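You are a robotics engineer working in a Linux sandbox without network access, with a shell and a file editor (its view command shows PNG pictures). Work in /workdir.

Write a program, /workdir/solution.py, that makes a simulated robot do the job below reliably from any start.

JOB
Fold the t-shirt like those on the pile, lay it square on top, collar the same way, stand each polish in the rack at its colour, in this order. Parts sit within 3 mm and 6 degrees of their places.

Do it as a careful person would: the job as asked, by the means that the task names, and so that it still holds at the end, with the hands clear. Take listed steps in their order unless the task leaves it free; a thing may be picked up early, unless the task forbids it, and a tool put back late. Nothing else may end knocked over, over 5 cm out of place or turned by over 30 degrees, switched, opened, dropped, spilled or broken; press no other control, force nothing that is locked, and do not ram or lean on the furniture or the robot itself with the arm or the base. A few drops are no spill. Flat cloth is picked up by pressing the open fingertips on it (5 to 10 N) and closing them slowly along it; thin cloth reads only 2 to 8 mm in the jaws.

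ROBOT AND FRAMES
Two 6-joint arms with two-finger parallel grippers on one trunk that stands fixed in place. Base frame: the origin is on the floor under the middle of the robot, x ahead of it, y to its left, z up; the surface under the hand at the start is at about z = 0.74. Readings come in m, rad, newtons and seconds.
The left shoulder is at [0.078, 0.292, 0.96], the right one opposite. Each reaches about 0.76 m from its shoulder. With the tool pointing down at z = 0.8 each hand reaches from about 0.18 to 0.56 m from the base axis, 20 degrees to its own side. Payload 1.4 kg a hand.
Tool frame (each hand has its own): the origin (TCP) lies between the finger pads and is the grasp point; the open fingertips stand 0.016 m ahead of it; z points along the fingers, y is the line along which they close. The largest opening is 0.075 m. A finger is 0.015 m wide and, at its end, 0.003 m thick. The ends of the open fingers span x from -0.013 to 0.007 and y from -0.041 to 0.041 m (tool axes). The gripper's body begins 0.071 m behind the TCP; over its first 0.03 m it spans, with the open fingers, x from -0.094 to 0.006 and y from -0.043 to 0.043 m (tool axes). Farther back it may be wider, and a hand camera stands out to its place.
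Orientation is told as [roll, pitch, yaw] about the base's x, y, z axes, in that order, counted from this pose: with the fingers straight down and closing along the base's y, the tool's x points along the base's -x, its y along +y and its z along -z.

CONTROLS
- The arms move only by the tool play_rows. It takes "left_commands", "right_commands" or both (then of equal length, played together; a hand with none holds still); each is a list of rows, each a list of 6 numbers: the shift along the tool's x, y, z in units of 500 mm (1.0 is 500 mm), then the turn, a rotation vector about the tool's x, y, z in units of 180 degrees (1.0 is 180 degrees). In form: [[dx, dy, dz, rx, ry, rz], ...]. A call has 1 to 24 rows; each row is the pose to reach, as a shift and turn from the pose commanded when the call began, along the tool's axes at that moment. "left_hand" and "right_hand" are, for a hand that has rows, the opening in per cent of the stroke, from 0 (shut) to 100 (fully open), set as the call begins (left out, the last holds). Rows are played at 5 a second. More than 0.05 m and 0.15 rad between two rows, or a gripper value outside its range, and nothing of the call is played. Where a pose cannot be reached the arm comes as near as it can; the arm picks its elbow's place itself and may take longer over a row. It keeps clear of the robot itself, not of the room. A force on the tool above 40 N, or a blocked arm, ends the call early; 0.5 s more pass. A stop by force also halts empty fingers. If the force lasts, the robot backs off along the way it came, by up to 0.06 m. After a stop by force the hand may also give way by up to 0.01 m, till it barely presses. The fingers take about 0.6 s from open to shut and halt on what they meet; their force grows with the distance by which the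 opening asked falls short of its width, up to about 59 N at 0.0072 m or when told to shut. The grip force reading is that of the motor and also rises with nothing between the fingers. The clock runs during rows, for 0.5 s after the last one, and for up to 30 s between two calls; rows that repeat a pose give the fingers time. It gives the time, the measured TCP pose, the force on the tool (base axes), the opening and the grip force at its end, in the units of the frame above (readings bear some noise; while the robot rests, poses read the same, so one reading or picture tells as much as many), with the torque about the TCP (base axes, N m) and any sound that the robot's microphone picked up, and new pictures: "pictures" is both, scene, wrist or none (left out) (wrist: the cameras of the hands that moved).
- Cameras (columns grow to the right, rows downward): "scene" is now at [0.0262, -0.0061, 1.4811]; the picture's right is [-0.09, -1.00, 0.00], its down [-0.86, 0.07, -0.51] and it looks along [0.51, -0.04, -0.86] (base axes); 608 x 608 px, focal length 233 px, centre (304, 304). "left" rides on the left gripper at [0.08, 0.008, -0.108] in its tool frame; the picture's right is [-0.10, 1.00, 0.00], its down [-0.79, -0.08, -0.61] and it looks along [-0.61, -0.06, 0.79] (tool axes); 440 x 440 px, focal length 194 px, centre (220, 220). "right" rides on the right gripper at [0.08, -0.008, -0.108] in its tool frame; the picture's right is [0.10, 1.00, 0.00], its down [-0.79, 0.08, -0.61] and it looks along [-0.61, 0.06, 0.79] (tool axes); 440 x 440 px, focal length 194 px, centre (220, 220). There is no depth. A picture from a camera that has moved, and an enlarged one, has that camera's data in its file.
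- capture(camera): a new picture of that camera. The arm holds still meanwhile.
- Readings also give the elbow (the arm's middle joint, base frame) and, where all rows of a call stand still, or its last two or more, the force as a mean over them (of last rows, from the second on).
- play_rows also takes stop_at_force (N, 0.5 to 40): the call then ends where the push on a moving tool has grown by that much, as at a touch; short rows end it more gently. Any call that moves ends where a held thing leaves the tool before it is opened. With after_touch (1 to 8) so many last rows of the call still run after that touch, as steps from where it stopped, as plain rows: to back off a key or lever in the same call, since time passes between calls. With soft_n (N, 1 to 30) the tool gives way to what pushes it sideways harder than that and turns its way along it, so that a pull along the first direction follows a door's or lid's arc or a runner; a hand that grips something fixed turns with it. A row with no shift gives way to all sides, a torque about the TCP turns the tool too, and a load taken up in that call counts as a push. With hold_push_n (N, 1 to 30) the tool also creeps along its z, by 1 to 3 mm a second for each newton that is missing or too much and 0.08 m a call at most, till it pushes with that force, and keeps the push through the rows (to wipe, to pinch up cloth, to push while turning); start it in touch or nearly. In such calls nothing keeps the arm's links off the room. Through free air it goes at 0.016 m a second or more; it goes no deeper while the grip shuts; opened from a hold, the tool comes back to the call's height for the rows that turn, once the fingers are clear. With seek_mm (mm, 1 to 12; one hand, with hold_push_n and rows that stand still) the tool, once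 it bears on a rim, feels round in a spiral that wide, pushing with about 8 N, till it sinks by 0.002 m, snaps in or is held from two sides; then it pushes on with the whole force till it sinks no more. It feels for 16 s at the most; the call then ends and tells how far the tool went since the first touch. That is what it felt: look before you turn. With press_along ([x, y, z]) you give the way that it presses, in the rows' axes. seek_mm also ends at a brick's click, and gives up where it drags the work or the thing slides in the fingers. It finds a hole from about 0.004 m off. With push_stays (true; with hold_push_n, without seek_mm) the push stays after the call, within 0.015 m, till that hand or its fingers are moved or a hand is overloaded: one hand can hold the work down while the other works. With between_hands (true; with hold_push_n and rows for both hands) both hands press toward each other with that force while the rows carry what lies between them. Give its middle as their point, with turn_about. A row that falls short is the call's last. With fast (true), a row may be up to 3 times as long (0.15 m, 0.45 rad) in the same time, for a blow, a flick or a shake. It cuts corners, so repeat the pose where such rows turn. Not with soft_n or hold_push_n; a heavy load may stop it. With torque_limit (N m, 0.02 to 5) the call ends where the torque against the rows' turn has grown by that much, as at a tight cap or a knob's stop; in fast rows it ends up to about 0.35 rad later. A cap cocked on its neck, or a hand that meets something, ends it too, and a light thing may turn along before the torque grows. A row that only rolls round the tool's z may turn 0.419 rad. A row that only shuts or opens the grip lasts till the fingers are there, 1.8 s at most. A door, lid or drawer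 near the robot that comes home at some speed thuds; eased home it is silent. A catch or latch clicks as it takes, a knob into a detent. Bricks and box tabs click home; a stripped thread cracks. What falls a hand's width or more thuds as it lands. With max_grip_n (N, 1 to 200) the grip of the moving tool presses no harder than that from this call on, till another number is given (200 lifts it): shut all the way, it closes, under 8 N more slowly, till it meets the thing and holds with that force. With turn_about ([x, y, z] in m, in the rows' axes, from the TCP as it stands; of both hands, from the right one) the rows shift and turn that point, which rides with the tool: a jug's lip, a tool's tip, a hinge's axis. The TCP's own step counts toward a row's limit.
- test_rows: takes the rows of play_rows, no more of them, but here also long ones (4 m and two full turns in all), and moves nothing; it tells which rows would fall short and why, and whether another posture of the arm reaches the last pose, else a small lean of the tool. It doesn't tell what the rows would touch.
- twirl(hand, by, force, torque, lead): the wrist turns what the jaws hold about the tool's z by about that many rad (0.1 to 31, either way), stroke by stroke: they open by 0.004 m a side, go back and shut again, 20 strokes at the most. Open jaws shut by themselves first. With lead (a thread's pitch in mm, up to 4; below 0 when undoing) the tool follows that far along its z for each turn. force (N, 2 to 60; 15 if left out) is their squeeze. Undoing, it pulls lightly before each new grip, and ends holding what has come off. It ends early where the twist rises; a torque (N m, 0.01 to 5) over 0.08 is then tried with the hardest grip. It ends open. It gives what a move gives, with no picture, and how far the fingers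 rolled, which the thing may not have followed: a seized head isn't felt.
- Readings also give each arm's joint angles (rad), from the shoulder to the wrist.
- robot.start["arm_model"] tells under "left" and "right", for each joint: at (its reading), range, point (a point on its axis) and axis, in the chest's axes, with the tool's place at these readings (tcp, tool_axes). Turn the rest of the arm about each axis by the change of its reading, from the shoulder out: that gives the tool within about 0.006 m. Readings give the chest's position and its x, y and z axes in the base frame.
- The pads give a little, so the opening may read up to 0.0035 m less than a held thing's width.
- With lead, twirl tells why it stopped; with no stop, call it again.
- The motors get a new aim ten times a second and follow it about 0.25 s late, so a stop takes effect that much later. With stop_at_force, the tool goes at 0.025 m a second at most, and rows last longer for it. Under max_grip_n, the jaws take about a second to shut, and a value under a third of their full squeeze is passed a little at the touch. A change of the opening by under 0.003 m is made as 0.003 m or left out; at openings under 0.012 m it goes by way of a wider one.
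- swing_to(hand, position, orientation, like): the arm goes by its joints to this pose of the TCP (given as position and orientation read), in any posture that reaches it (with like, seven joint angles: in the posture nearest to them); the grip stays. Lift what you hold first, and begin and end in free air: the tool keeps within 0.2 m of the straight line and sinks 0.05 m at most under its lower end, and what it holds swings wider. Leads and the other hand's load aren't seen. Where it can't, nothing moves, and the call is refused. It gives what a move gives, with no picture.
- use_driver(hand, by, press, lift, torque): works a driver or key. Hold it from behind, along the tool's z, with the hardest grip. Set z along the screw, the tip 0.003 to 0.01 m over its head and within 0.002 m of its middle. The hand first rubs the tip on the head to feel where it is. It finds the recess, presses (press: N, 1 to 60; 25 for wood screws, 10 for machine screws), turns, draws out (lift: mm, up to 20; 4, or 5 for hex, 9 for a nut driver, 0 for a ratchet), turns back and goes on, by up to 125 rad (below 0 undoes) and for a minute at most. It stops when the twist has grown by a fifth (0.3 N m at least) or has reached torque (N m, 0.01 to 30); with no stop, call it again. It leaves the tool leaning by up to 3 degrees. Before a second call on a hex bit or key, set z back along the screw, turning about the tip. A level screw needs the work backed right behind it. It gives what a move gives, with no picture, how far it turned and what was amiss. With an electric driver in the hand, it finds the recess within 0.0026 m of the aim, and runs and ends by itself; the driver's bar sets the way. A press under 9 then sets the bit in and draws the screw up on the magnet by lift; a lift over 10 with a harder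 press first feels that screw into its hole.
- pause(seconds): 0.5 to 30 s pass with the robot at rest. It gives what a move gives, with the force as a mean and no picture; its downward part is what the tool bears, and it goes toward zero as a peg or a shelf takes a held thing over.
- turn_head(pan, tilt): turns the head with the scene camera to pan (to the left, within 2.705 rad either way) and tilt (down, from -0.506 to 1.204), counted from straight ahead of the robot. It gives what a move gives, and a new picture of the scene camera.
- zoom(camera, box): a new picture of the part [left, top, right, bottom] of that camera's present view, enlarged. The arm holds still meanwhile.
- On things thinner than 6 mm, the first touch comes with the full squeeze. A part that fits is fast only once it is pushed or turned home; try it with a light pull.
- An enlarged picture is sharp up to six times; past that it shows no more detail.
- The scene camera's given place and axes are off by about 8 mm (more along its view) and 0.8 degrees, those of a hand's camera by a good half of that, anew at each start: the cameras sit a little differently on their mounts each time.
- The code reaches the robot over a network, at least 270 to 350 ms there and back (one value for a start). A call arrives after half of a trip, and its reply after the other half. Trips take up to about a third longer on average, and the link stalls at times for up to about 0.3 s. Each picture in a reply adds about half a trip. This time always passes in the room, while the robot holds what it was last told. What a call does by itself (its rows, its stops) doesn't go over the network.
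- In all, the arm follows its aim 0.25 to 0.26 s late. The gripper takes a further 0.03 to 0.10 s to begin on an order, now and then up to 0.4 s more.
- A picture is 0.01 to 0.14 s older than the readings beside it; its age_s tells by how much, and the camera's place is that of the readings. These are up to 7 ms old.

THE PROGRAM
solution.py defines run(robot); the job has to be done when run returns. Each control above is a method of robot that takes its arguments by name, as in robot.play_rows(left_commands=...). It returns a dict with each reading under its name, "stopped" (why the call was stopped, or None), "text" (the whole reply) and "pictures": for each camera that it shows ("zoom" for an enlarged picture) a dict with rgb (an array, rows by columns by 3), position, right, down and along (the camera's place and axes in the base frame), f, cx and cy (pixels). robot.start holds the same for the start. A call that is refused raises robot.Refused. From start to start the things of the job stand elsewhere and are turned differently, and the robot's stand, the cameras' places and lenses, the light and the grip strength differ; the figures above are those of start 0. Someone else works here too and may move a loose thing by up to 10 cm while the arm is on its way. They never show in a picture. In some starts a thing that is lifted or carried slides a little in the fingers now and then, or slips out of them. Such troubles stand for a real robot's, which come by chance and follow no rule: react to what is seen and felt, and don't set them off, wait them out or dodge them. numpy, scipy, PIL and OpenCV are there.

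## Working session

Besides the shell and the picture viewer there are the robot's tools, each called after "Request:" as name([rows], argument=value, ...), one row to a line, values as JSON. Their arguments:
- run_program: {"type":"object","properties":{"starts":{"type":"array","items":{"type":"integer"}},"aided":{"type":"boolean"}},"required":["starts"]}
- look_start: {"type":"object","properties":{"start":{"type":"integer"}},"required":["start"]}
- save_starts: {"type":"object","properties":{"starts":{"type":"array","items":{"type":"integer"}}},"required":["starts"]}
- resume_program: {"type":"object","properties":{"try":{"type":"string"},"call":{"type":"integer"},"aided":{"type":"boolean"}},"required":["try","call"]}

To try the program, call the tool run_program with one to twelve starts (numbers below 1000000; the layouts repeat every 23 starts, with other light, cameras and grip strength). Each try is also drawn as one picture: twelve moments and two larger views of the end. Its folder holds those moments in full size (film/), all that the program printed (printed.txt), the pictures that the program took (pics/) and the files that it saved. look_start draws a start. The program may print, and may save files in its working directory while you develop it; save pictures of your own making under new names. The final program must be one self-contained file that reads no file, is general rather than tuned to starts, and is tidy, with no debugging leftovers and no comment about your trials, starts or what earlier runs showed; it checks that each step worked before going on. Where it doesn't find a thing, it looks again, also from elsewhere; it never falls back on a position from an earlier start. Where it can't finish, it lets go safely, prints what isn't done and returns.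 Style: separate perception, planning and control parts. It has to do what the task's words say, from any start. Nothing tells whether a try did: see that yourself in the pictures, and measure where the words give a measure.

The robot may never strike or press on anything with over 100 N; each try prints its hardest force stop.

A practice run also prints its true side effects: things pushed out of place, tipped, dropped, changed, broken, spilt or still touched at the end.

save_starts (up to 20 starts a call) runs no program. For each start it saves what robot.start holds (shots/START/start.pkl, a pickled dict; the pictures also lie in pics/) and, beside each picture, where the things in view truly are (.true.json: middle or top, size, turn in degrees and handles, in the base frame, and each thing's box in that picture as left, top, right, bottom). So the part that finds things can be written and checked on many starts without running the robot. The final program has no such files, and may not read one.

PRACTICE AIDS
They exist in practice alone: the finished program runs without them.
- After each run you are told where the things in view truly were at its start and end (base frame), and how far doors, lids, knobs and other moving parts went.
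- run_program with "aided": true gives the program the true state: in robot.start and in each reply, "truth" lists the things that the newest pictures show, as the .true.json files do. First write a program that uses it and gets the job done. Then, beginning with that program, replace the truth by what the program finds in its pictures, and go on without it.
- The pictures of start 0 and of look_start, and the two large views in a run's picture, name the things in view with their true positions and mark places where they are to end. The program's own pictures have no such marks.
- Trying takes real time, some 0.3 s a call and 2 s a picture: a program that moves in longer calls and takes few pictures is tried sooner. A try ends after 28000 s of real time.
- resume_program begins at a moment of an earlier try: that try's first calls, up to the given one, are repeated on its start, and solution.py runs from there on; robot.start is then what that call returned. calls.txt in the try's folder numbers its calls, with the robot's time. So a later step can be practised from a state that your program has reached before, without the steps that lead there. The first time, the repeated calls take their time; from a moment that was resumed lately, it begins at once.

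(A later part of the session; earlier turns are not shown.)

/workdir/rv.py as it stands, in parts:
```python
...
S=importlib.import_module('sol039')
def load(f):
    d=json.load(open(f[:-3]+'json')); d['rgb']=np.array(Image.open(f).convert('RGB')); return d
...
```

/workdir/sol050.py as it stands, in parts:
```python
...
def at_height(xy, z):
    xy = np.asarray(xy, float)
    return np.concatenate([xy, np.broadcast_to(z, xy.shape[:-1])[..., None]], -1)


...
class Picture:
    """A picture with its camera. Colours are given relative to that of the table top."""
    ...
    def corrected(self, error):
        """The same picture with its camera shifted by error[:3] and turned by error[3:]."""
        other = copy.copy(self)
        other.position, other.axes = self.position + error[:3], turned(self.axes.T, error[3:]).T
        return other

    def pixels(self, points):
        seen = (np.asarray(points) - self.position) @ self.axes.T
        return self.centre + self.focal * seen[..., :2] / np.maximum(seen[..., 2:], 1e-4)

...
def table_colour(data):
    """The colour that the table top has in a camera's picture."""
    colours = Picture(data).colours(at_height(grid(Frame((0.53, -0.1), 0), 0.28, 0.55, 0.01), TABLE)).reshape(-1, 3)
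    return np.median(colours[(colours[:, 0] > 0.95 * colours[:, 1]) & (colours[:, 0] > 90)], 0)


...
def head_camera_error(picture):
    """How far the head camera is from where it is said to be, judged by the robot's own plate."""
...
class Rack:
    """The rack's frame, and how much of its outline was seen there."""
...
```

Request:
run_program(starts=[5020,5021,5022,5023,5024,5025,5026,5027,5028,5029,5030,5031], aided=false)

```text
start 5020: the program ran to its end; ended at 611 s after 277 calls; force stops 0; side effects: none; picture: runs/050_start5020/film.png
truly, at the start (base frame, m): green t-shirt middle [0.474, -0.14, 0.742], its own corners (two of the hem, then the upper outer ends) [[0.214, 0.042, 0.742], [0.214, -0.322, 0.743], [0.601, -0.415, 0.743], [0.601, 0.134, 0.743]], the middle of its top edge [0.698, -0.14, 0.742], 100% lying open; party rack middle [0.658, 0.25, 0.75], turned -2.0 degrees; party polish middle [0.483, 0.172, 0.766], turned 52.0 degrees; party polish middle [0.375, 0.39, 0.766], turned -83.0 degrees; party polish middle [0.322, 0.253, 0.766], turned 37.0 degrees; party polish middle [0.446, 0.102, 0.766], turned 98.0 degrees; party polish middle [0.302, 0.154, 0.766], turned -87.0 degrees
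truly, at the end (base frame, m): green t-shirt middle [0.399, -0.557, 0.795], its own corners (two of the hem, then the upper outer ends) [[0.513, -0.567, 0.783], [0.494, -0.632, 0.783], [0.443, -0.536, 0.782], [0.405, -0.605, 0.796]], the middle of its top edge [0.513, -0.598, 0.787], 27% lying open; party rack middle [0.642, 0.252, 0.75], turned -1.0 degrees; party polish middle [0.593, 0.284, 0.776], turned 68.0 degrees; party polish middle [0.642, 0.283, 0.776], turned -103.0 degrees; party polish middle [0.692, 0.282, 0.776], turned 94.0 degrees; party polish middle [0.617, 0.232, 0.776], turned 119.0 degrees; party polish middle [0.666, 0.231, 0.776], turned -62.0 degrees; folded green t-shirt middle [0.398, -0.56, 0.771], turned -109.0 degrees; folded green t-shirt middle [0.401, -0.561, 0.75], turned -110.0 degrees
Done: getting ready.
Done: making room for the shirt.
Done: folding the shirt onto the pile.
Done: leaving the pile in its place.
Done: standing the polishes in the rack.

start 5021: the program ran to its end; ended at 596 s after 276 calls; force stops 0; side effects: none; picture: runs/050_start5021/film.png
truly, at the start (base frame, m): green t-shirt middle [0.474, -0.14, 0.742], its own corners (two of the hem, then the upper outer ends) [[0.214, 0.042, 0.742], [0.214, -0.322, 0.743], [0.601, -0.414, 0.743], [0.601, 0.134, 0.743]], the middle of its top edge [0.698, -0.14, 0.742], 100% lying open; party rack middle [0.586, 0.323, 0.75], turned -94.0 degrees; party polish middle [0.423, 0.164, 0.766], turned -18.0 degrees; party polish middle [0.482, 0.243, 0.766], turned -123.0 degrees; party polish middle [0.269, 0.148, 0.766], turned 21.0 degrees; party polish middle [0.353, 0.166, 0.766], turned -57.0 degrees; party polish middle [0.32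, 0.108, 0.766], turned -174.0 degrees
truly, at the end (base frame, m): green t-shirt middle [0.398, -0.553, 0.794], its own corners (two of the hem, then the upper outer ends) [[0.466, -0.444, 0.783], [0.49, -0.519, 0.783], [0.407, -0.522, 0.783], [0.424, -0.565, 0.793]], the middle of its top edge [0.513, -0.517, 0.787], 29% lying open; party rack middle [0.573, 0.324, 0.75], turned -93.0 degrees; party polish middle [0.607, 0.373, 0.776], turned 8.0 degrees; party polish middle [0.604, 0.323, 0.776], turned -114.0 degrees; party polish middle [0.601, 0.273, 0.776], turned 96.0 degrees; party polish middle [0.554, 0.35, 0.776], turned -28.0 degrees; party polish middle [0.552, 0.301, 0.776], turned -147.0 degrees; folded green t-shirt middle [0.408, -0.557, 0.771], turned -69.0 degrees; folded green t-shirt middle [0.413, -0.557, 0.75], turned -70.0 degrees
Done: getting ready.
Done: making room for the shirt.
Done: folding the shirt onto the pile.
Done: leaving the pile in its place.
Done: standing the polishes in the rack.

start 5022: the program ran to its end; ended at 636 s after 283 calls; force stops 0; side effects: none; picture: runs/050_start5022/film.png
truly, at the start (base frame, m): green t-shirt middle [0.524, -0.19, 0.742], its own corners (two of the hem, then the upper outer ends) [[0.264, -0.008, 0.742], [0.264, -0.372, 0.743], [0.651, -0.465, 0.743], [0.651, 0.084, 0.743]], the middle of its top edge [0.748, -0.19, 0.742], 100% lying open; party rack middle [0.63, 0.266, 0.75], turned 125.0 degrees; party polish middle [0.51, 0.017, 0.766], turned -118.0 degrees; party polish middle [0.456, 0.251, 0.766], turned -107.0 degrees; party polish middle [0.364, 0.285, 0.766], turned 77.0 degrees; party polish middle [0.504, 0.138, 0.766], turned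 -107.0 degrees; party polish middle [0.33, 0.126, 0.766], turned 34.0 degrees
truly, at the end (base frame, m): green t-shirt middle [0.442, -0.609, 0.793], its own corners (two of the hem, then the upper outer ends) [[0.548, -0.575, 0.783], [0.558, -0.626, 0.783], [0.47, -0.567, 0.782], [0.46, -0.644, 0.79]], the middle of its top edge [0.564, -0.602, 0.788], 28% lying open; party rack middle [0.619, 0.267, 0.75], turned 124.0 degrees; party polish middle [0.62, 0.209, 0.776], turned -93.0 degrees; party polish middle [0.593, 0.25, 0.776], turned -115.0 degrees; party polish middle [0.565, 0.291, 0.776], turned 89.0 degrees; party polish middle [0.65, 0.258, 0.776], turned -92.0 degrees; party polish middle [0.622, 0.299, 0.776], turned 57.0 degrees; folded green t-shirt middle [0.446, -0.615, 0.771], turned -88.0 degrees; folded green t-shirt middle [0.452, -0.618, 0.75], turned -88.0 degrees
Done: getting ready.
Done: making room for the shirt.
Done: folding the shirt onto the pile.
Done: leaving the pile in its place.
Done: standing the polishes in the rack.

start 5023: the program ran to its end; ended at 730 s after 319 calls; force stops 0; side effects: none; picture: runs/050_start5023/film.png
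truly, at the start (base frame, m): green t-shirt middle [0.524, -0.14, 0.742], its own corners (two of the hem, then the upper outer ends) [[0.264, 0.042, 0.742], [0.264, -0.322, 0.743], [0.651, -0.415, 0.743], [0.651, 0.134, 0.743]], the middle of its top edge [0.748, -0.14, 0.742], 100% lying open; party rack middle [0.65, 0.244, 0.75], turned -108.0 degrees; party polish middle [0.386, 0.123, 0.766], turned -107.0 degrees; party polish middle [0.456, 0.318, 0.766], turned 63.0 degrees; party polish middle [0.354, 0.316, 0.766], turned -3.0 degrees; party polish middle [0.526, 0.242, 0.766], turned 148.0 degrees; party polish middle [0.423, 0.267, 0.766], turned 16.0 degrees
truly, at the end (base frame, m): green t-shirt middle [0.524, -0.571, 0.796], its own corners (two of the hem, then the upper outer ends) [[0.638, -0.555, 0.783], [0.637, -0.619, 0.781], [0.564, -0.556, 0.782], [0.54, -0.601, 0.804]], the middle of its top edge [0.633, -0.604, 0.791], 27% lying open; party rack middle [0.636, 0.245, 0.75], turned -108.0 degrees; party polish middle [0.681, 0.283, 0.776], turned -83.0 degrees; party polish middle [0.665, 0.236, 0.776], turned 64.0 degrees; party polish middle [0.65, 0.188, 0.776], turned 5.0 degrees; party polish middle [0.623, 0.276, 0.776], turned 151.0 degrees; party polish middle [0.609, 0.228, 0.776], turned 14.0 degrees; folded green t-shirt middle [0.52, -0.571, 0.771], turned -107.0 degrees; folded green t-shirt middle [0.519, -0.578, 0.75], turned -108.0 degrees
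Done: getting ready.
Done: making room for the shirt.
Done: folding the shirt onto the pile.
Done: leaving the pile in its place.
Done: standing the polishes in the rack.

start 5024: the program ran to its end; ended at 587 s after 262 calls; force stops 0; side effects: none; picture: runs/050_start5024/film.png
truly, at the start (base frame, m): green t-shirt middle [0.524, -0.09, 0.742], its own corners (two of the hem, then the upper outer ends) [[0.264, 0.092, 0.742], [0.264, -0.272, 0.743], [0.651, -0.365, 0.743], [0.651, 0.184, 0.743]], the middle of its top edge [0.748, -0.09, 0.742], 100% lying open; party rack middle [0.652, 0.314, 0.75], turned -72.0 degrees; party polish middle [0.467, 0.113, 0.766], turned -75.0 degrees; party polish middle [0.435, 0.194, 0.766], turned 32.0 degrees; party polish middle [0.282, 0.239, 0.766], turned -25.0 degrees; party polish middle [0.524, 0.233, 0.766], turned -41.0 degrees; party polish middle [0.339, 0.287, 0.766], turned 15.0 degrees
truly, at the end (base frame, m): green t-shirt middle [0.454, -0.485, 0.795], its own corners (two of the hem, then the upper outer ends) [[0.499, -0.407, 0.791], [0.558, -0.493, 0.783], [0.466, -0.452, 0.783], [0.5, -0.497, 0.794]], the middle of its top edge [0.576, -0.466, 0.776], 28% lying open; party rack middle [0.639, 0.314, 0.75], turned -72.0 degrees; party polish middle [0.652, 0.371, 0.776], turned -44.0 degrees; party polish middle [0.668, 0.324, 0.776], turned 52.0 degrees; party polish middle [0.683, 0.276, 0.776], turned 53.0 degrees; party polish middle [0.61, 0.331, 0.776], turned -29.0 degrees; party polish middle [0.626, 0.284, 0.776], turned 16.0 degrees; folded green t-shirt middle [0.454, -0.491, 0.771], turned -80.0 degrees; folded green t-shirt middle [0.46, -0.484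, 0.75], turned -85.0 degrees
Done: getting ready.
Done: making room for the shirt.
Done: folding the shirt onto the pile.
Done: leaving the pile in its place.
Done: standing the polishes in the rack.

start 5025: the program ran to its end; ended at 695 s after 309 calls; force stops 0; side effects: none; picture: runs/050_start5025/film.png
truly, at the start (base frame, m): green t-shirt middle [0.474, -0.14, 0.742], its own corners (two of the hem, then the upper outer ends) [[0.214, 0.042, 0.742], [0.214, -0.322, 0.743], [0.601, -0.415, 0.743], [0.601, 0.134, 0.743]], the middle of its top edge [0.698, -0.14, 0.742], 100% lying open; party rack middle [0.578, 0.295, 0.75], turned -33.0 degrees; party polish middle [0.42, 0.113, 0.766], turned -82.0 degrees; party polish middle [0.444, 0.299, 0.766], turned -147.0 degrees; party polish middle [0.265, 0.218, 0.766], turned 102.0 degrees; party polish middle [0.353, 0.131, 0.766], turned -52.0 degrees; party polish middle [0.225, 0.142, 0.766], turned -95.0 degrees
truly, at the end (base frame, m): green t-shirt middle [0.481, -0.563, 0.795], its own corners (two of the hem, then the upper outer ends) [[0.562, -0.482, 0.783], [0.582, -0.518, 0.783], [0.478, -0.529, 0.782], [0.514, -0.565, 0.798]], the middle of its top edge [0.586, -0.501, 0.786], 28% lying open; party rack middle [0.567, 0.296, 0.75], turned -31.0 degrees; party polish middle [0.54, 0.349, 0.776], turned -49.0 degrees; party polish middle [0.583, 0.323, 0.776], turned -143.0 degrees; party polish middle [0.625, 0.298, 0.776], turned 177.0 degrees; party polish middle [0.534, 0.291, 0.776], turned -23.0 degrees; party polish middle [0.577, 0.266, 0.776], turned 8.0 degrees; folded green t-shirt middle [0.486, -0.566, 0.771], turned -57.0 degrees; folded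 green t-shirt middle [0.489, -0.57, 0.75], turned -59.0 degrees
Done: getting ready.
Done: making room for the shirt.
Done: folding the shirt onto the pile.
Done: leaving the pile in its place.
Done: standing the polishes in the rack.

start 5026: the program ran to its end; ended at 548 s after 238 calls; force stops 0; side effects: none; picture: runs/050_start5026/film.png
truly, at the start (base frame, m): green t-shirt middle [0.474, -0.14, 0.742], its own corners (two of the hem, then the upper outer ends) [[0.214, 0.042, 0.742], [0.214, -0.322, 0.743], [0.601, -0.415, 0.743], [0.601, 0.134, 0.743]], the middle of its top edge [0.698, -0.14, 0.742], 100% lying open; party rack middle [0.578, 0.24, 0.75], turned -70.0 degrees; party polish middle [0.351, 0.175, 0.766], turned -170.0 degrees; party polish middle [0.365, 0.271, 0.766], turned -148.0 degrees; party polish middle [0.305, 0.34, 0.766], turned 134.0 degrees; party polish middle [0.303, 0.128, 0.766], turned 121.0 degrees; party polish middle [0.313, 0.225, 0.766], turned -105.0 degrees
truly, at the end (base frame, m): green t-shirt middle [0.408, -0.551, 0.795], its own corners (two of the hem, then the upper outer ends) [[0.515, -0.529, 0.783], [0.516, -0.572, 0.783], [0.438, -0.513, 0.782], [0.429, -0.597, 0.798]], the middle of its top edge [0.53, -0.56, 0.788], 27% lying open; party rack middle [0.568, 0.242, 0.75], turned -69.0 degrees; party polish middle [0.58, 0.3, 0.776], turned -148.0 degrees; party polish middle [0.597, 0.253, 0.776], turned -147.0 degrees; party polish middle [0.615, 0.207, 0.776], turned 78.0 degrees; party polish middle [0.539, 0.258, 0.776], turned 161.0 degrees; party polish middle [0.557, 0.211, 0.776], turned -99.0 degrees; folded green t-shirt middle [0.413, -0.558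, 0.771], turned -93.0 degrees; folded green t-shirt middle [0.416, -0.56, 0.75], turned -94.0 degrees
Done: getting ready.
Done: making room for the shirt.
Done: folding the shirt onto the pile.
Done: leaving the pile in its place.
Done: standing the polishes in the rack.

start 5027: the program ran to its end; ended at 596 s after 261 calls; force stops 0; side effects: none; picture: runs/050_start5027/film.png
truly, at the start (base frame, m): green t-shirt middle [0.524, -0.09, 0.742], its own corners (two of the hem, then the upper outer ends) [[0.264, 0.092, 0.742], [0.264, -0.272, 0.743], [0.651, -0.365, 0.743], [0.651, 0.184, 0.743]], the middle of its top edge [0.748, -0.09, 0.742], 100% lying open; party rack middle [0.623, 0.299, 0.75], turned -89.0 degrees; party polish middle [0.451, 0.164, 0.766], turned -11.0 degrees; party polish middle [0.374, 0.321, 0.766], turned -5.0 degrees; party polish middle [0.273, 0.249, 0.766], turned -89.0 degrees; party polish middle [0.504, 0.214, 0.766], turned -139.0 degrees; party polish middle [0.379, 0.194, 0.766], turned -70.0 degrees
truly, at the end (base frame, m): green t-shirt middle [0.432, -0.483, 0.797], its own corners (two of the hem, then the upper outer ends) [[0.522, -0.433, 0.783], [0.543, -0.512, 0.783], [0.449, -0.449, 0.782], [0.446, -0.501, 0.799]], the middle of its top edge [0.55, -0.487, 0.787], 27% lying open; party rack middle [0.61, 0.299, 0.75], turned -88.0 degrees; party polish middle [0.638, 0.35, 0.776], turned 13.0 degrees; party polish middle [0.64, 0.3, 0.776], turned -9.0 degrees; party polish middle [0.642, 0.251, 0.776], turned -15.0 degrees; party polish middle [0.588, 0.324, 0.776], turned -126.0 degrees; party polish middle [0.589, 0.274, 0.776], turned -54.0 degrees; folded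 green t-shirt middle [0.438, -0.491, 0.771], turned -83.0 degrees; folded green t-shirt middle [0.445, -0.488, 0.75], turned -87.0 degrees
Done: getting ready.
Done: making room for the shirt.
Done: folding the shirt onto the pile.
Done: leaving the pile in its place.
Done: standing the polishes in the rack.

start 5028: the program ran to its end; ended at 613 s after 273 calls; force stops 0; side effects: none; picture: runs/050_start5028/film.png
truly, at the start (base frame, m): green t-shirt middle [0.524, -0.14, 0.742], its own corners (two of the hem, then the upper outer ends) [[0.264, 0.042, 0.742], [0.264, -0.322, 0.743], [0.651, -0.415, 0.743], [0.651, 0.134, 0.743]], the middle of its top edge [0.748, -0.14, 0.742], 100% lying open; party rack middle [0.691, 0.243, 0.75], turned 53.0 degrees; party polish middle [0.53, 0.161, 0.766], turned -1.0 degrees; party polish middle [0.564, 0.279, 0.766], turned 105.0 degrees; party polish middle [0.503, 0.3, 0.766], turned 22.0 degrees; party polish middle [0.465, 0.142, 0.766], turned -83.0 degrees; party polish middle [0.509, 0.206, 0.766], turned -62.0 degrees
truly, at the end (base frame, m): green t-shirt middle [0.508, -0.561, 0.795], its own corners (two of the hem, then the upper outer ends) [[0.625, -0.545, 0.783], [0.605, -0.624, 0.783], [0.537, -0.526, 0.782], [0.526, -0.593, 0.798]], the middle of its top edge [0.626, -0.592, 0.787], 28% lying open; party rack middle [0.674, 0.245, 0.75], turned 54.0 degrees; party polish middle [0.62, 0.222, 0.776], turned 19.0 degrees; party polish middle [0.65, 0.263, 0.776], turned 101.0 degrees; party polish middle [0.679, 0.303, 0.776], turned 11.0 degrees; party polish middle [0.677, 0.212, 0.776], turned -57.0 degrees; party polish middle [0.706, 0.252, 0.776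], turned -44.0 degrees; folded green t-shirt middle [0.508, -0.56, 0.771], turned -101.0 degrees; folded green t-shirt middle [0.506, -0.568, 0.75], turned -103.0 degrees
Done: getting ready.
Done: making room for the shirt.
Done: folding the shirt onto the pile.
Done: leaving the pile in its place.
Done: standing the polishes in the rack.

start 5029: the program ran to its end; ended at 600 s after 255 calls; force stops 0; side effects: none; picture: runs/050_start5029/film.png
truly, at the start (base frame, m): green t-shirt middle [0.474, -0.14, 0.742], its own corners (two of the hem, then the upper outer ends) [[0.214, 0.042, 0.742], [0.214, -0.322, 0.743], [0.601, -0.415, 0.743], [0.601, 0.134, 0.743]], the middle of its top edge [0.698, -0.14, 0.742], 100% lying open; party rack middle [0.579, 0.227, 0.75], turned -97.0 degrees; party polish middle [0.422, 0.255, 0.766], turned 177.0 degrees; party polish middle [0.442, 0.306, 0.766], turned -138.0 degrees; party polish middle [0.339, 0.347, 0.766], turned -35.0 degrees; party polish middle [0.438, 0.191, 0.766], turned 56.0 degrees; party polish middle [0.345, 0.108, 0.766], turned -134.0 degrees
truly, at the end (base frame, m): green t-shirt middle [0.419, -0.536, 0.794], its own corners (two of the hem, then the upper outer ends) [[0.53, -0.54, 0.783], [0.527, -0.589, 0.783], [0.454, -0.499, 0.783], [0.435, -0.571, 0.799]], the middle of its top edge [0.534, -0.573, 0.792], 28% lying open; party rack middle [0.569, 0.229, 0.75], turned -96.0 degrees; party polish middle [0.606, 0.275, 0.776], turned -179.0 degrees; party polish middle [0.601, 0.226, 0.776], turned -147.0 degrees; party polish middle [0.595, 0.176, 0.776], turned -56.0 degrees; party polish middle [0.552, 0.256, 0.776], turned 68.0 degrees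; party polish middle [0.545, 0.206, 0.776], turned -109.0 degrees; folded green t-shirt middle [0.428, -0.539, 0.771], turned -104.0 degrees; folded green t-shirt middle [0.43, -0.546, 0.75], turned -106.0 degrees
Done: getting ready.
Done: making room for the shirt.
Done: folding the shirt onto the pile.
Done: leaving the pile in its place.
Done: standing the polishes in the rack.

start 5030: the program ran to its end; ended at 539 s after 243 calls; force stops 0; side effects: none; picture: runs/050_start5030/film.png
truly, at the start (base frame, m): green t-shirt middle [0.474, -0.14, 0.742], its own corners (two of the hem, then the upper outer ends) [[0.214, 0.042, 0.742], [0.214, -0.322, 0.743], [0.601, -0.415, 0.743], [0.601, 0.134, 0.743]], the middle of its top edge [0.698, -0.14, 0.742], 100% lying open; party rack middle [0.557, 0.229, 0.75], turned -89.0 degrees; party polish middle [0.344, 0.099, 0.766], turned -64.0 degrees; party polish middle [0.629, 0.341, 0.766], turned -146.0 degrees; party polish middle [0.326, 0.246, 0.766], turned -90.0 degrees; party polish middle [0.413, 0.127, 0.766], turned -31.0 degrees; party polish middle [0.425, 0.259, 0.766], turned 57.0 degrees
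truly, at the end (base frame, m): green t-shirt middle [0.394, -0.512, 0.796], its own corners (two of the hem, then the upper outer ends) [[0.483, -0.493, 0.783], [0.498, -0.558, 0.783], [0.438, -0.518, 0.785], [0.402, -0.541, 0.802]], the middle of its top edge [0.508, -0.544, 0.793], 27% lying open; party rack middle [0.548, 0.231, 0.75], turned -88.0 degrees; party polish middle [0.578, 0.282, 0.776], turned -31.0 degrees; party polish middle [0.579, 0.232, 0.776], turned -157.0 degrees; party polish middle [0.58, 0.182, 0.776], turned -89.0 degrees; party polish middle [0.527, 0.255, 0.776], turned -11.0 degrees; party polish middle [0.528, 0.205, 0.776], turned 52.0 degrees; folded green t-shirt middle [0.396, -0.523, 0.771], turned -102.0 degrees; folded green t-shirt middle [0.399, -0.531, 0.75], turned -104.0 degrees
Done: getting ready.
Done: making room for the shirt.
Done: folding the shirt onto the pile.
Done: leaving the pile in its place.
Done: standing the polishes in the rack.

start 5031: the program ran to its end; ended at 637 s after 275 calls; force stops 0; side effects: none; picture: runs/050_start5031/film.png
truly, at the start (base frame, m): green t-shirt middle [0.524, -0.14, 0.742], its own corners (two of the hem, then the upper outer ends) [[0.264, 0.042, 0.742], [0.264, -0.322, 0.743], [0.651, -0.415, 0.743], [0.651, 0.134, 0.743]], the middle of its top edge [0.748, -0.14, 0.742], 100% lying open; party rack middle [0.685, 0.256, 0.75], turned -33.0 degrees; party polish middle [0.505, 0.189, 0.766], turned -81.0 degrees; party polish middle [0.549, 0.368, 0.766], turned 97.0 degrees; party polish middle [0.469, 0.283, 0.766], turned 82.0 degrees; party polish middle [0.448, 0.129, 0.766], turned 153.0 degrees; party polish middle [0.482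, 0.07, 0.766], turned -108.0 degrees
truly, at the end (base frame, m): green t-shirt middle [0.489, -0.566, 0.794], its own corners (two of the hem, then the upper outer ends) [[0.598, -0.521, 0.783], [0.601, -0.594, 0.783], [0.51, -0.528, 0.782], [0.524, -0.574, 0.797]], the middle of its top edge [0.61, -0.57, 0.788], 28% lying open; party rack middle [0.668, 0.258, 0.75], turned -32.0 degrees; party polish middle [0.641, 0.31, 0.776], turned -66.0 degrees; party polish middle [0.685, 0.284, 0.776], turned 87.0 degrees; party polish middle [0.727, 0.258, 0.776], turned 82.0 degrees; party polish middle [0.636, 0.253, 0.776], turned 173.0 degrees; party polish middle [0.678, 0.227, 0.776], turned -86.0 degrees; folded green t-shirt middle [0.489, -0.565, 0.771], turned -90.0 degrees; folded green t-shirt middle [0.49, -0.571, 0.75], turned -92.0 degrees
Done: getting ready.
Done: making room for the shirt.
Done: folding the shirt onto the pile.
Done: leaving the pile in its place.
Done: standing the polishes in the rack.
```

```bash
cd /workdir && python3 rv.py end '050_*' && cp m.png m0.png; for d in runs/050_*; do echo $d $(ls $d/pics/*.png | sed 's/.*_//; s/.png//' | tr '\n' ' ' | sed 's/left/L/g; s/right/R/g; s/zoom/z/g; s/scene/S/g; s/ //g'); done; ls runs/050_start5020/film; cat tr.py | head -40
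```

```text
runs/050_start5020 LRSSzLLLLLRRRRRzzLzLzzLzLzzLzLzzzzzzRRRRzzRzRRRRRzLzLzzLzLzzLzLzzLzLzzLzLzz
runs/050_start5021 LRSSzLLLLLRRRRRzzLzLzzLzLzzLzLzzLzLzzzzzzRRRzzRzRRRRzLzLzzLzLzzLzLzzLzLzzLzLzz
runs/050_start5022 LRSSzLLLLLRRRRRzzLzLzzLzLzzLzLzzzzzzRRRRzzRzRRRRRzLzLzzLzLzzLzLzzLzLzzLzLzz
runs/050_start5023 LRSSzLLLLLRRRRRzzLzLzzzzzzRRRRRzzRzRRRRRRRRRRRzLzLzzLzLzzLzLzzLzLzzLzLzz
runs/050_start5024 LRSSzLLLLLRRRRRzzLzLzzzzzzRRRRzzRzRRRRRRzLzLzzLzLzzLzLzzLzLzzLzLzz
runs/050_start5025 LRSSzLLLLLRRRRRzzLzLzzLzLzzLzLzzzzzzRRRRRzzRzRRRRRRzLzLzzLzLzzLzLzzLzLzzLzLzz
runs/050_start5026 LRSSzLLLLLRRRRRzzLzLzzzzzzRRRRzzRzRRRRzLzLzzLzLzzLzLzzLzLzzLzLzz
runs/050_start5027 LRSSzLLLLLRRRRRzzLzLzzzzzzRRRRzzRzRRRRRRzLzLzzLzLzzLzLzzLzLzzLzLzz
runs/050_start5028 LRSSzLLLLLRRRRRzzLzLzzLzLzzzzzzRRRRzzRzRRRRRzLzLzzLzLzzLzLzzLzLzzLzLzz
runs/050_start5029 LRSSzLLLLLRRRRRzzLzLzzzzzzRRRRzzRzRRRRRRzLzLzzLzLzzLzLzzLzLzzLzLzz
runs/050_start5030 LRSSzLLLLLRRRRRzzLzLzzLzLzzzzzzRRRzzRzRRRRzLzLzzLzLzzLzLzzLzLzzLzLzz
runs/050_start5031 LRSSzLLLLLRRRRRzzLzLzzLzLzzzzzzRRRRzzRzRRRRRRzLzLzzLzLzzLzLzzLzLzzLzLzz
00_0s.png
01_26s.png
02_56s.png
03_89s.png
04_113s.png
05_146s.png
06_187s.png
07_251s.png
08_318s.png
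09_419s.png
10_516s.png
11_611s.png
import numpy as np
D={3036:([0.466,-0.561],[0.586,-0.559],[0.478,-0.565],-85),3037:([0.418,-0.562],[0.531,-0.601],[0.42,-0.566],-106),3038:([0.405,-0.549],[0.523,-0.573],[0.415,-0.558],-96),3039:([0.443,-0.6],[0.559,-0.626],[0.441,-0.594],-98),3040:([0.429,-0.611],[0.54,-0.655],[0.435,-0.614],-107),3041:([0.439,-0.569],[0.529,-0.652],[0.45,-0.571],-118),3042:([0.395,-0.552],[0.503,-0.608],[0.403,-0.56],-109),3043:([0.399,-0.55],[0.514,-0.522],[0.413,-0.555],-69),3044:([0.437,-0.611],[0.552,-0.622],[0.444,-0.617],-90),3045:([0.52,-0.568],[0.624,-0.631],[0.52,-0.575],-113),3046:([0.45,-0.489],[0.566,-0.469],[0.458,-0.491],-79),3047:([0.477,-0.571],[0.586,-0.511],[0.482,-0.572],-54)}
for k,(c,n,p,a) in D.items():
    a=np.radians(a+90); R=np.array([[np.cos(a),np.sin(a)],[-np.sin(a),np.cos(a)]])
    print(k,(1000*R@(np.array(c)-p)).round(),(1000*R@(np.array(n)-p)).round())
```

View /workdir/m0.png

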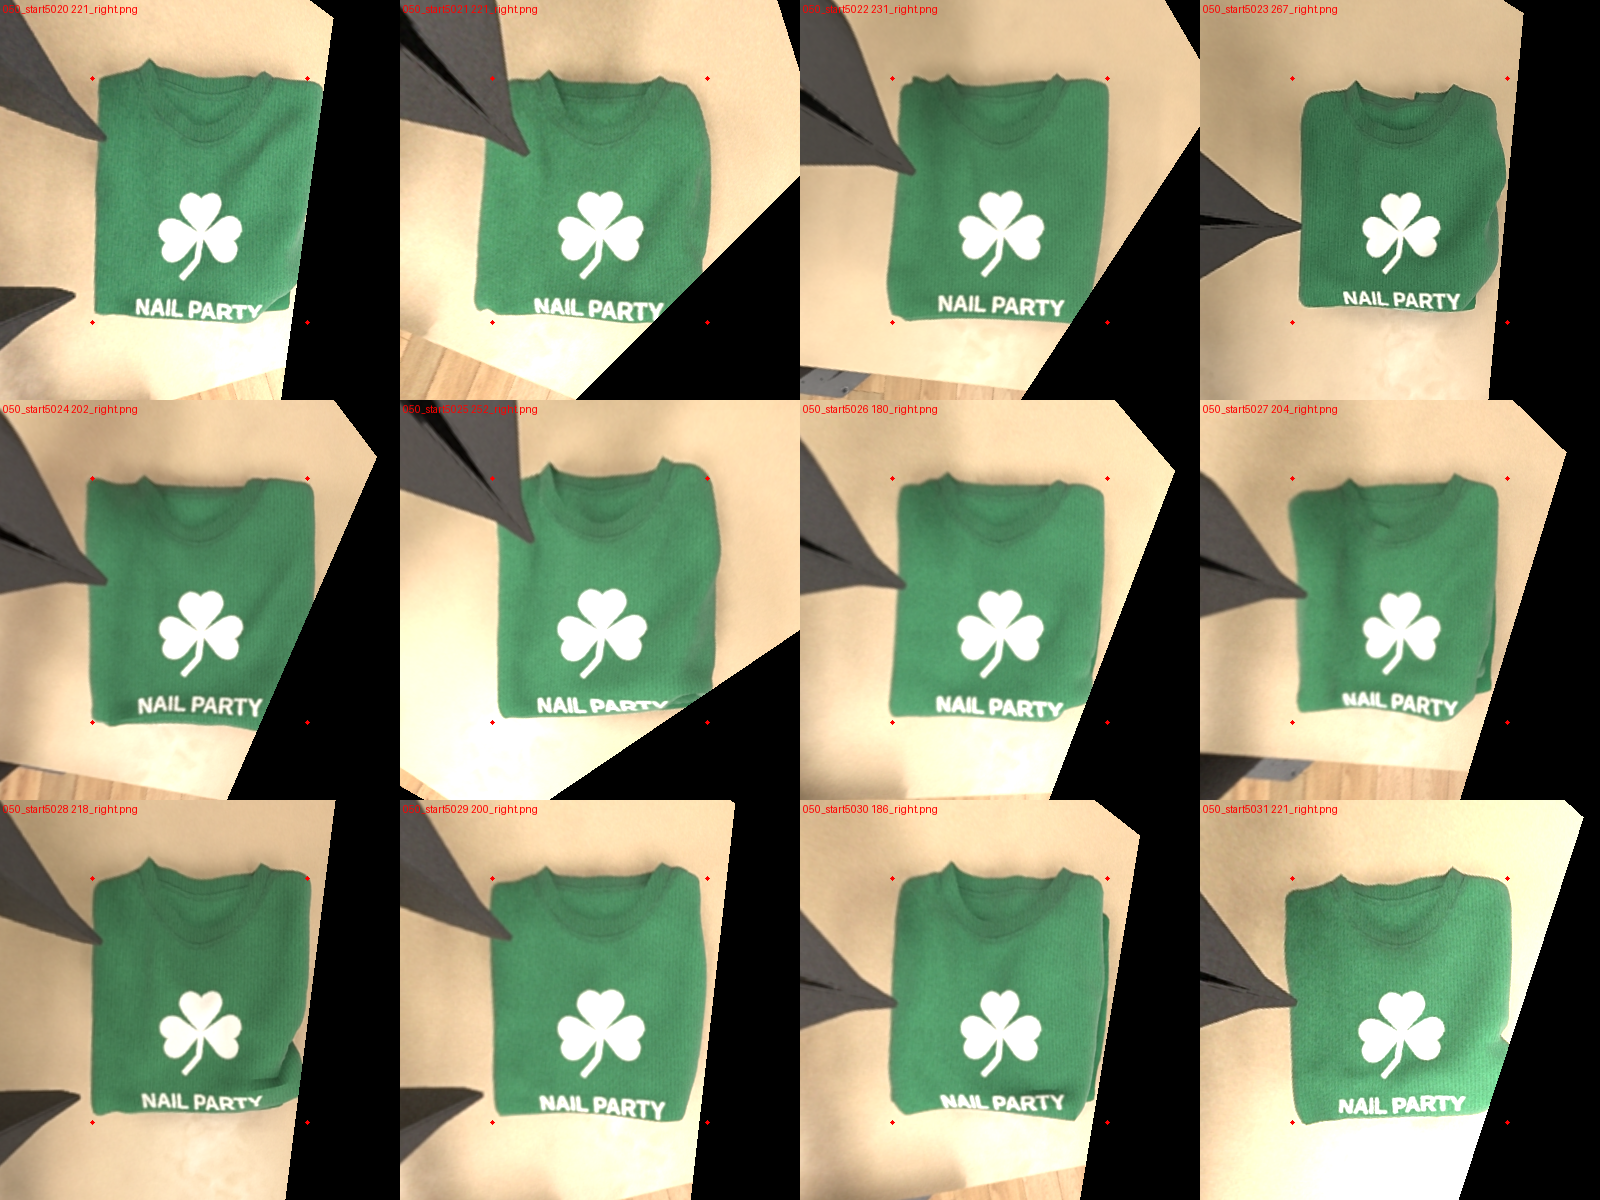

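```bash
cd /workdir && python3 rv.py laid '050_*' && cp m.png m0.png; cat > t83.py <<'E'
# last head picture of the rack for each start
import glob,sys,os,numpy as np,cv2
from PIL import Image, ImageDraw
from rv import load
import sol050 as S
ims=[]
for d in sorted(glob.glob('runs/'+sys.argv[1])):
    f=sorted(glob.glob(d+'/pics/*_zoom.png'))[-1]; sc=load(sorted(glob.glob(d+'/pics/*_scene.png'))[-1]); col=S.table_colour(sc)
    D=load(f); p=S.Picture(D,col).corrected(S.head_camera_error(S.Picture(sc,col)))
    r=S.Rack(p,None); c=p.pixels(S.at_height(r.frame.origin,0.775)); h=75
    I=Image.fromarray(D['rgb']).crop((int(c[0]-h),int(c[1]-h),int(c[0]+h),int(c[1]+h))).resize((400,400),Image.LANCZOS); ImageDraw.Draw(I).text((3,3),d[5:],fill=(255,0,0)); ims.append(I)
M=Image.new('RGB',(1600,400*((len(ims)+3)//4)))
for k,I in enumerate(ims): M.paste(I,(k%4*400,k//4*400))
M.save('m1.png')
E
python3 t83.py '050_*'; grep -n "HOLES =" -A3 solution.py
```

```text
591:HOLES = np.array([(0.05, 0.032), (0.0, 0.032), (-0.05, 0.032), (0.025, -0.0202), (-0.025, -0.0202)])
592-DOTS, HOLE_RADIUS, HOLE_DEPTH, DOT_RADIUS = HOLES - (0.0, 0.0225), 0.0126, 0.01, 0.006
593-BOTTLE_HEIGHT, BOTTLE_RADIUS, CAP_RADIUS, LABEL = 0.052, 0.012, 0.0075, (0.0118, 0.0212)
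594-BOTTLE_SPREAD = np.array([0.003, 0.003, 0.003, 0.025, 0.025, 0.0])
```

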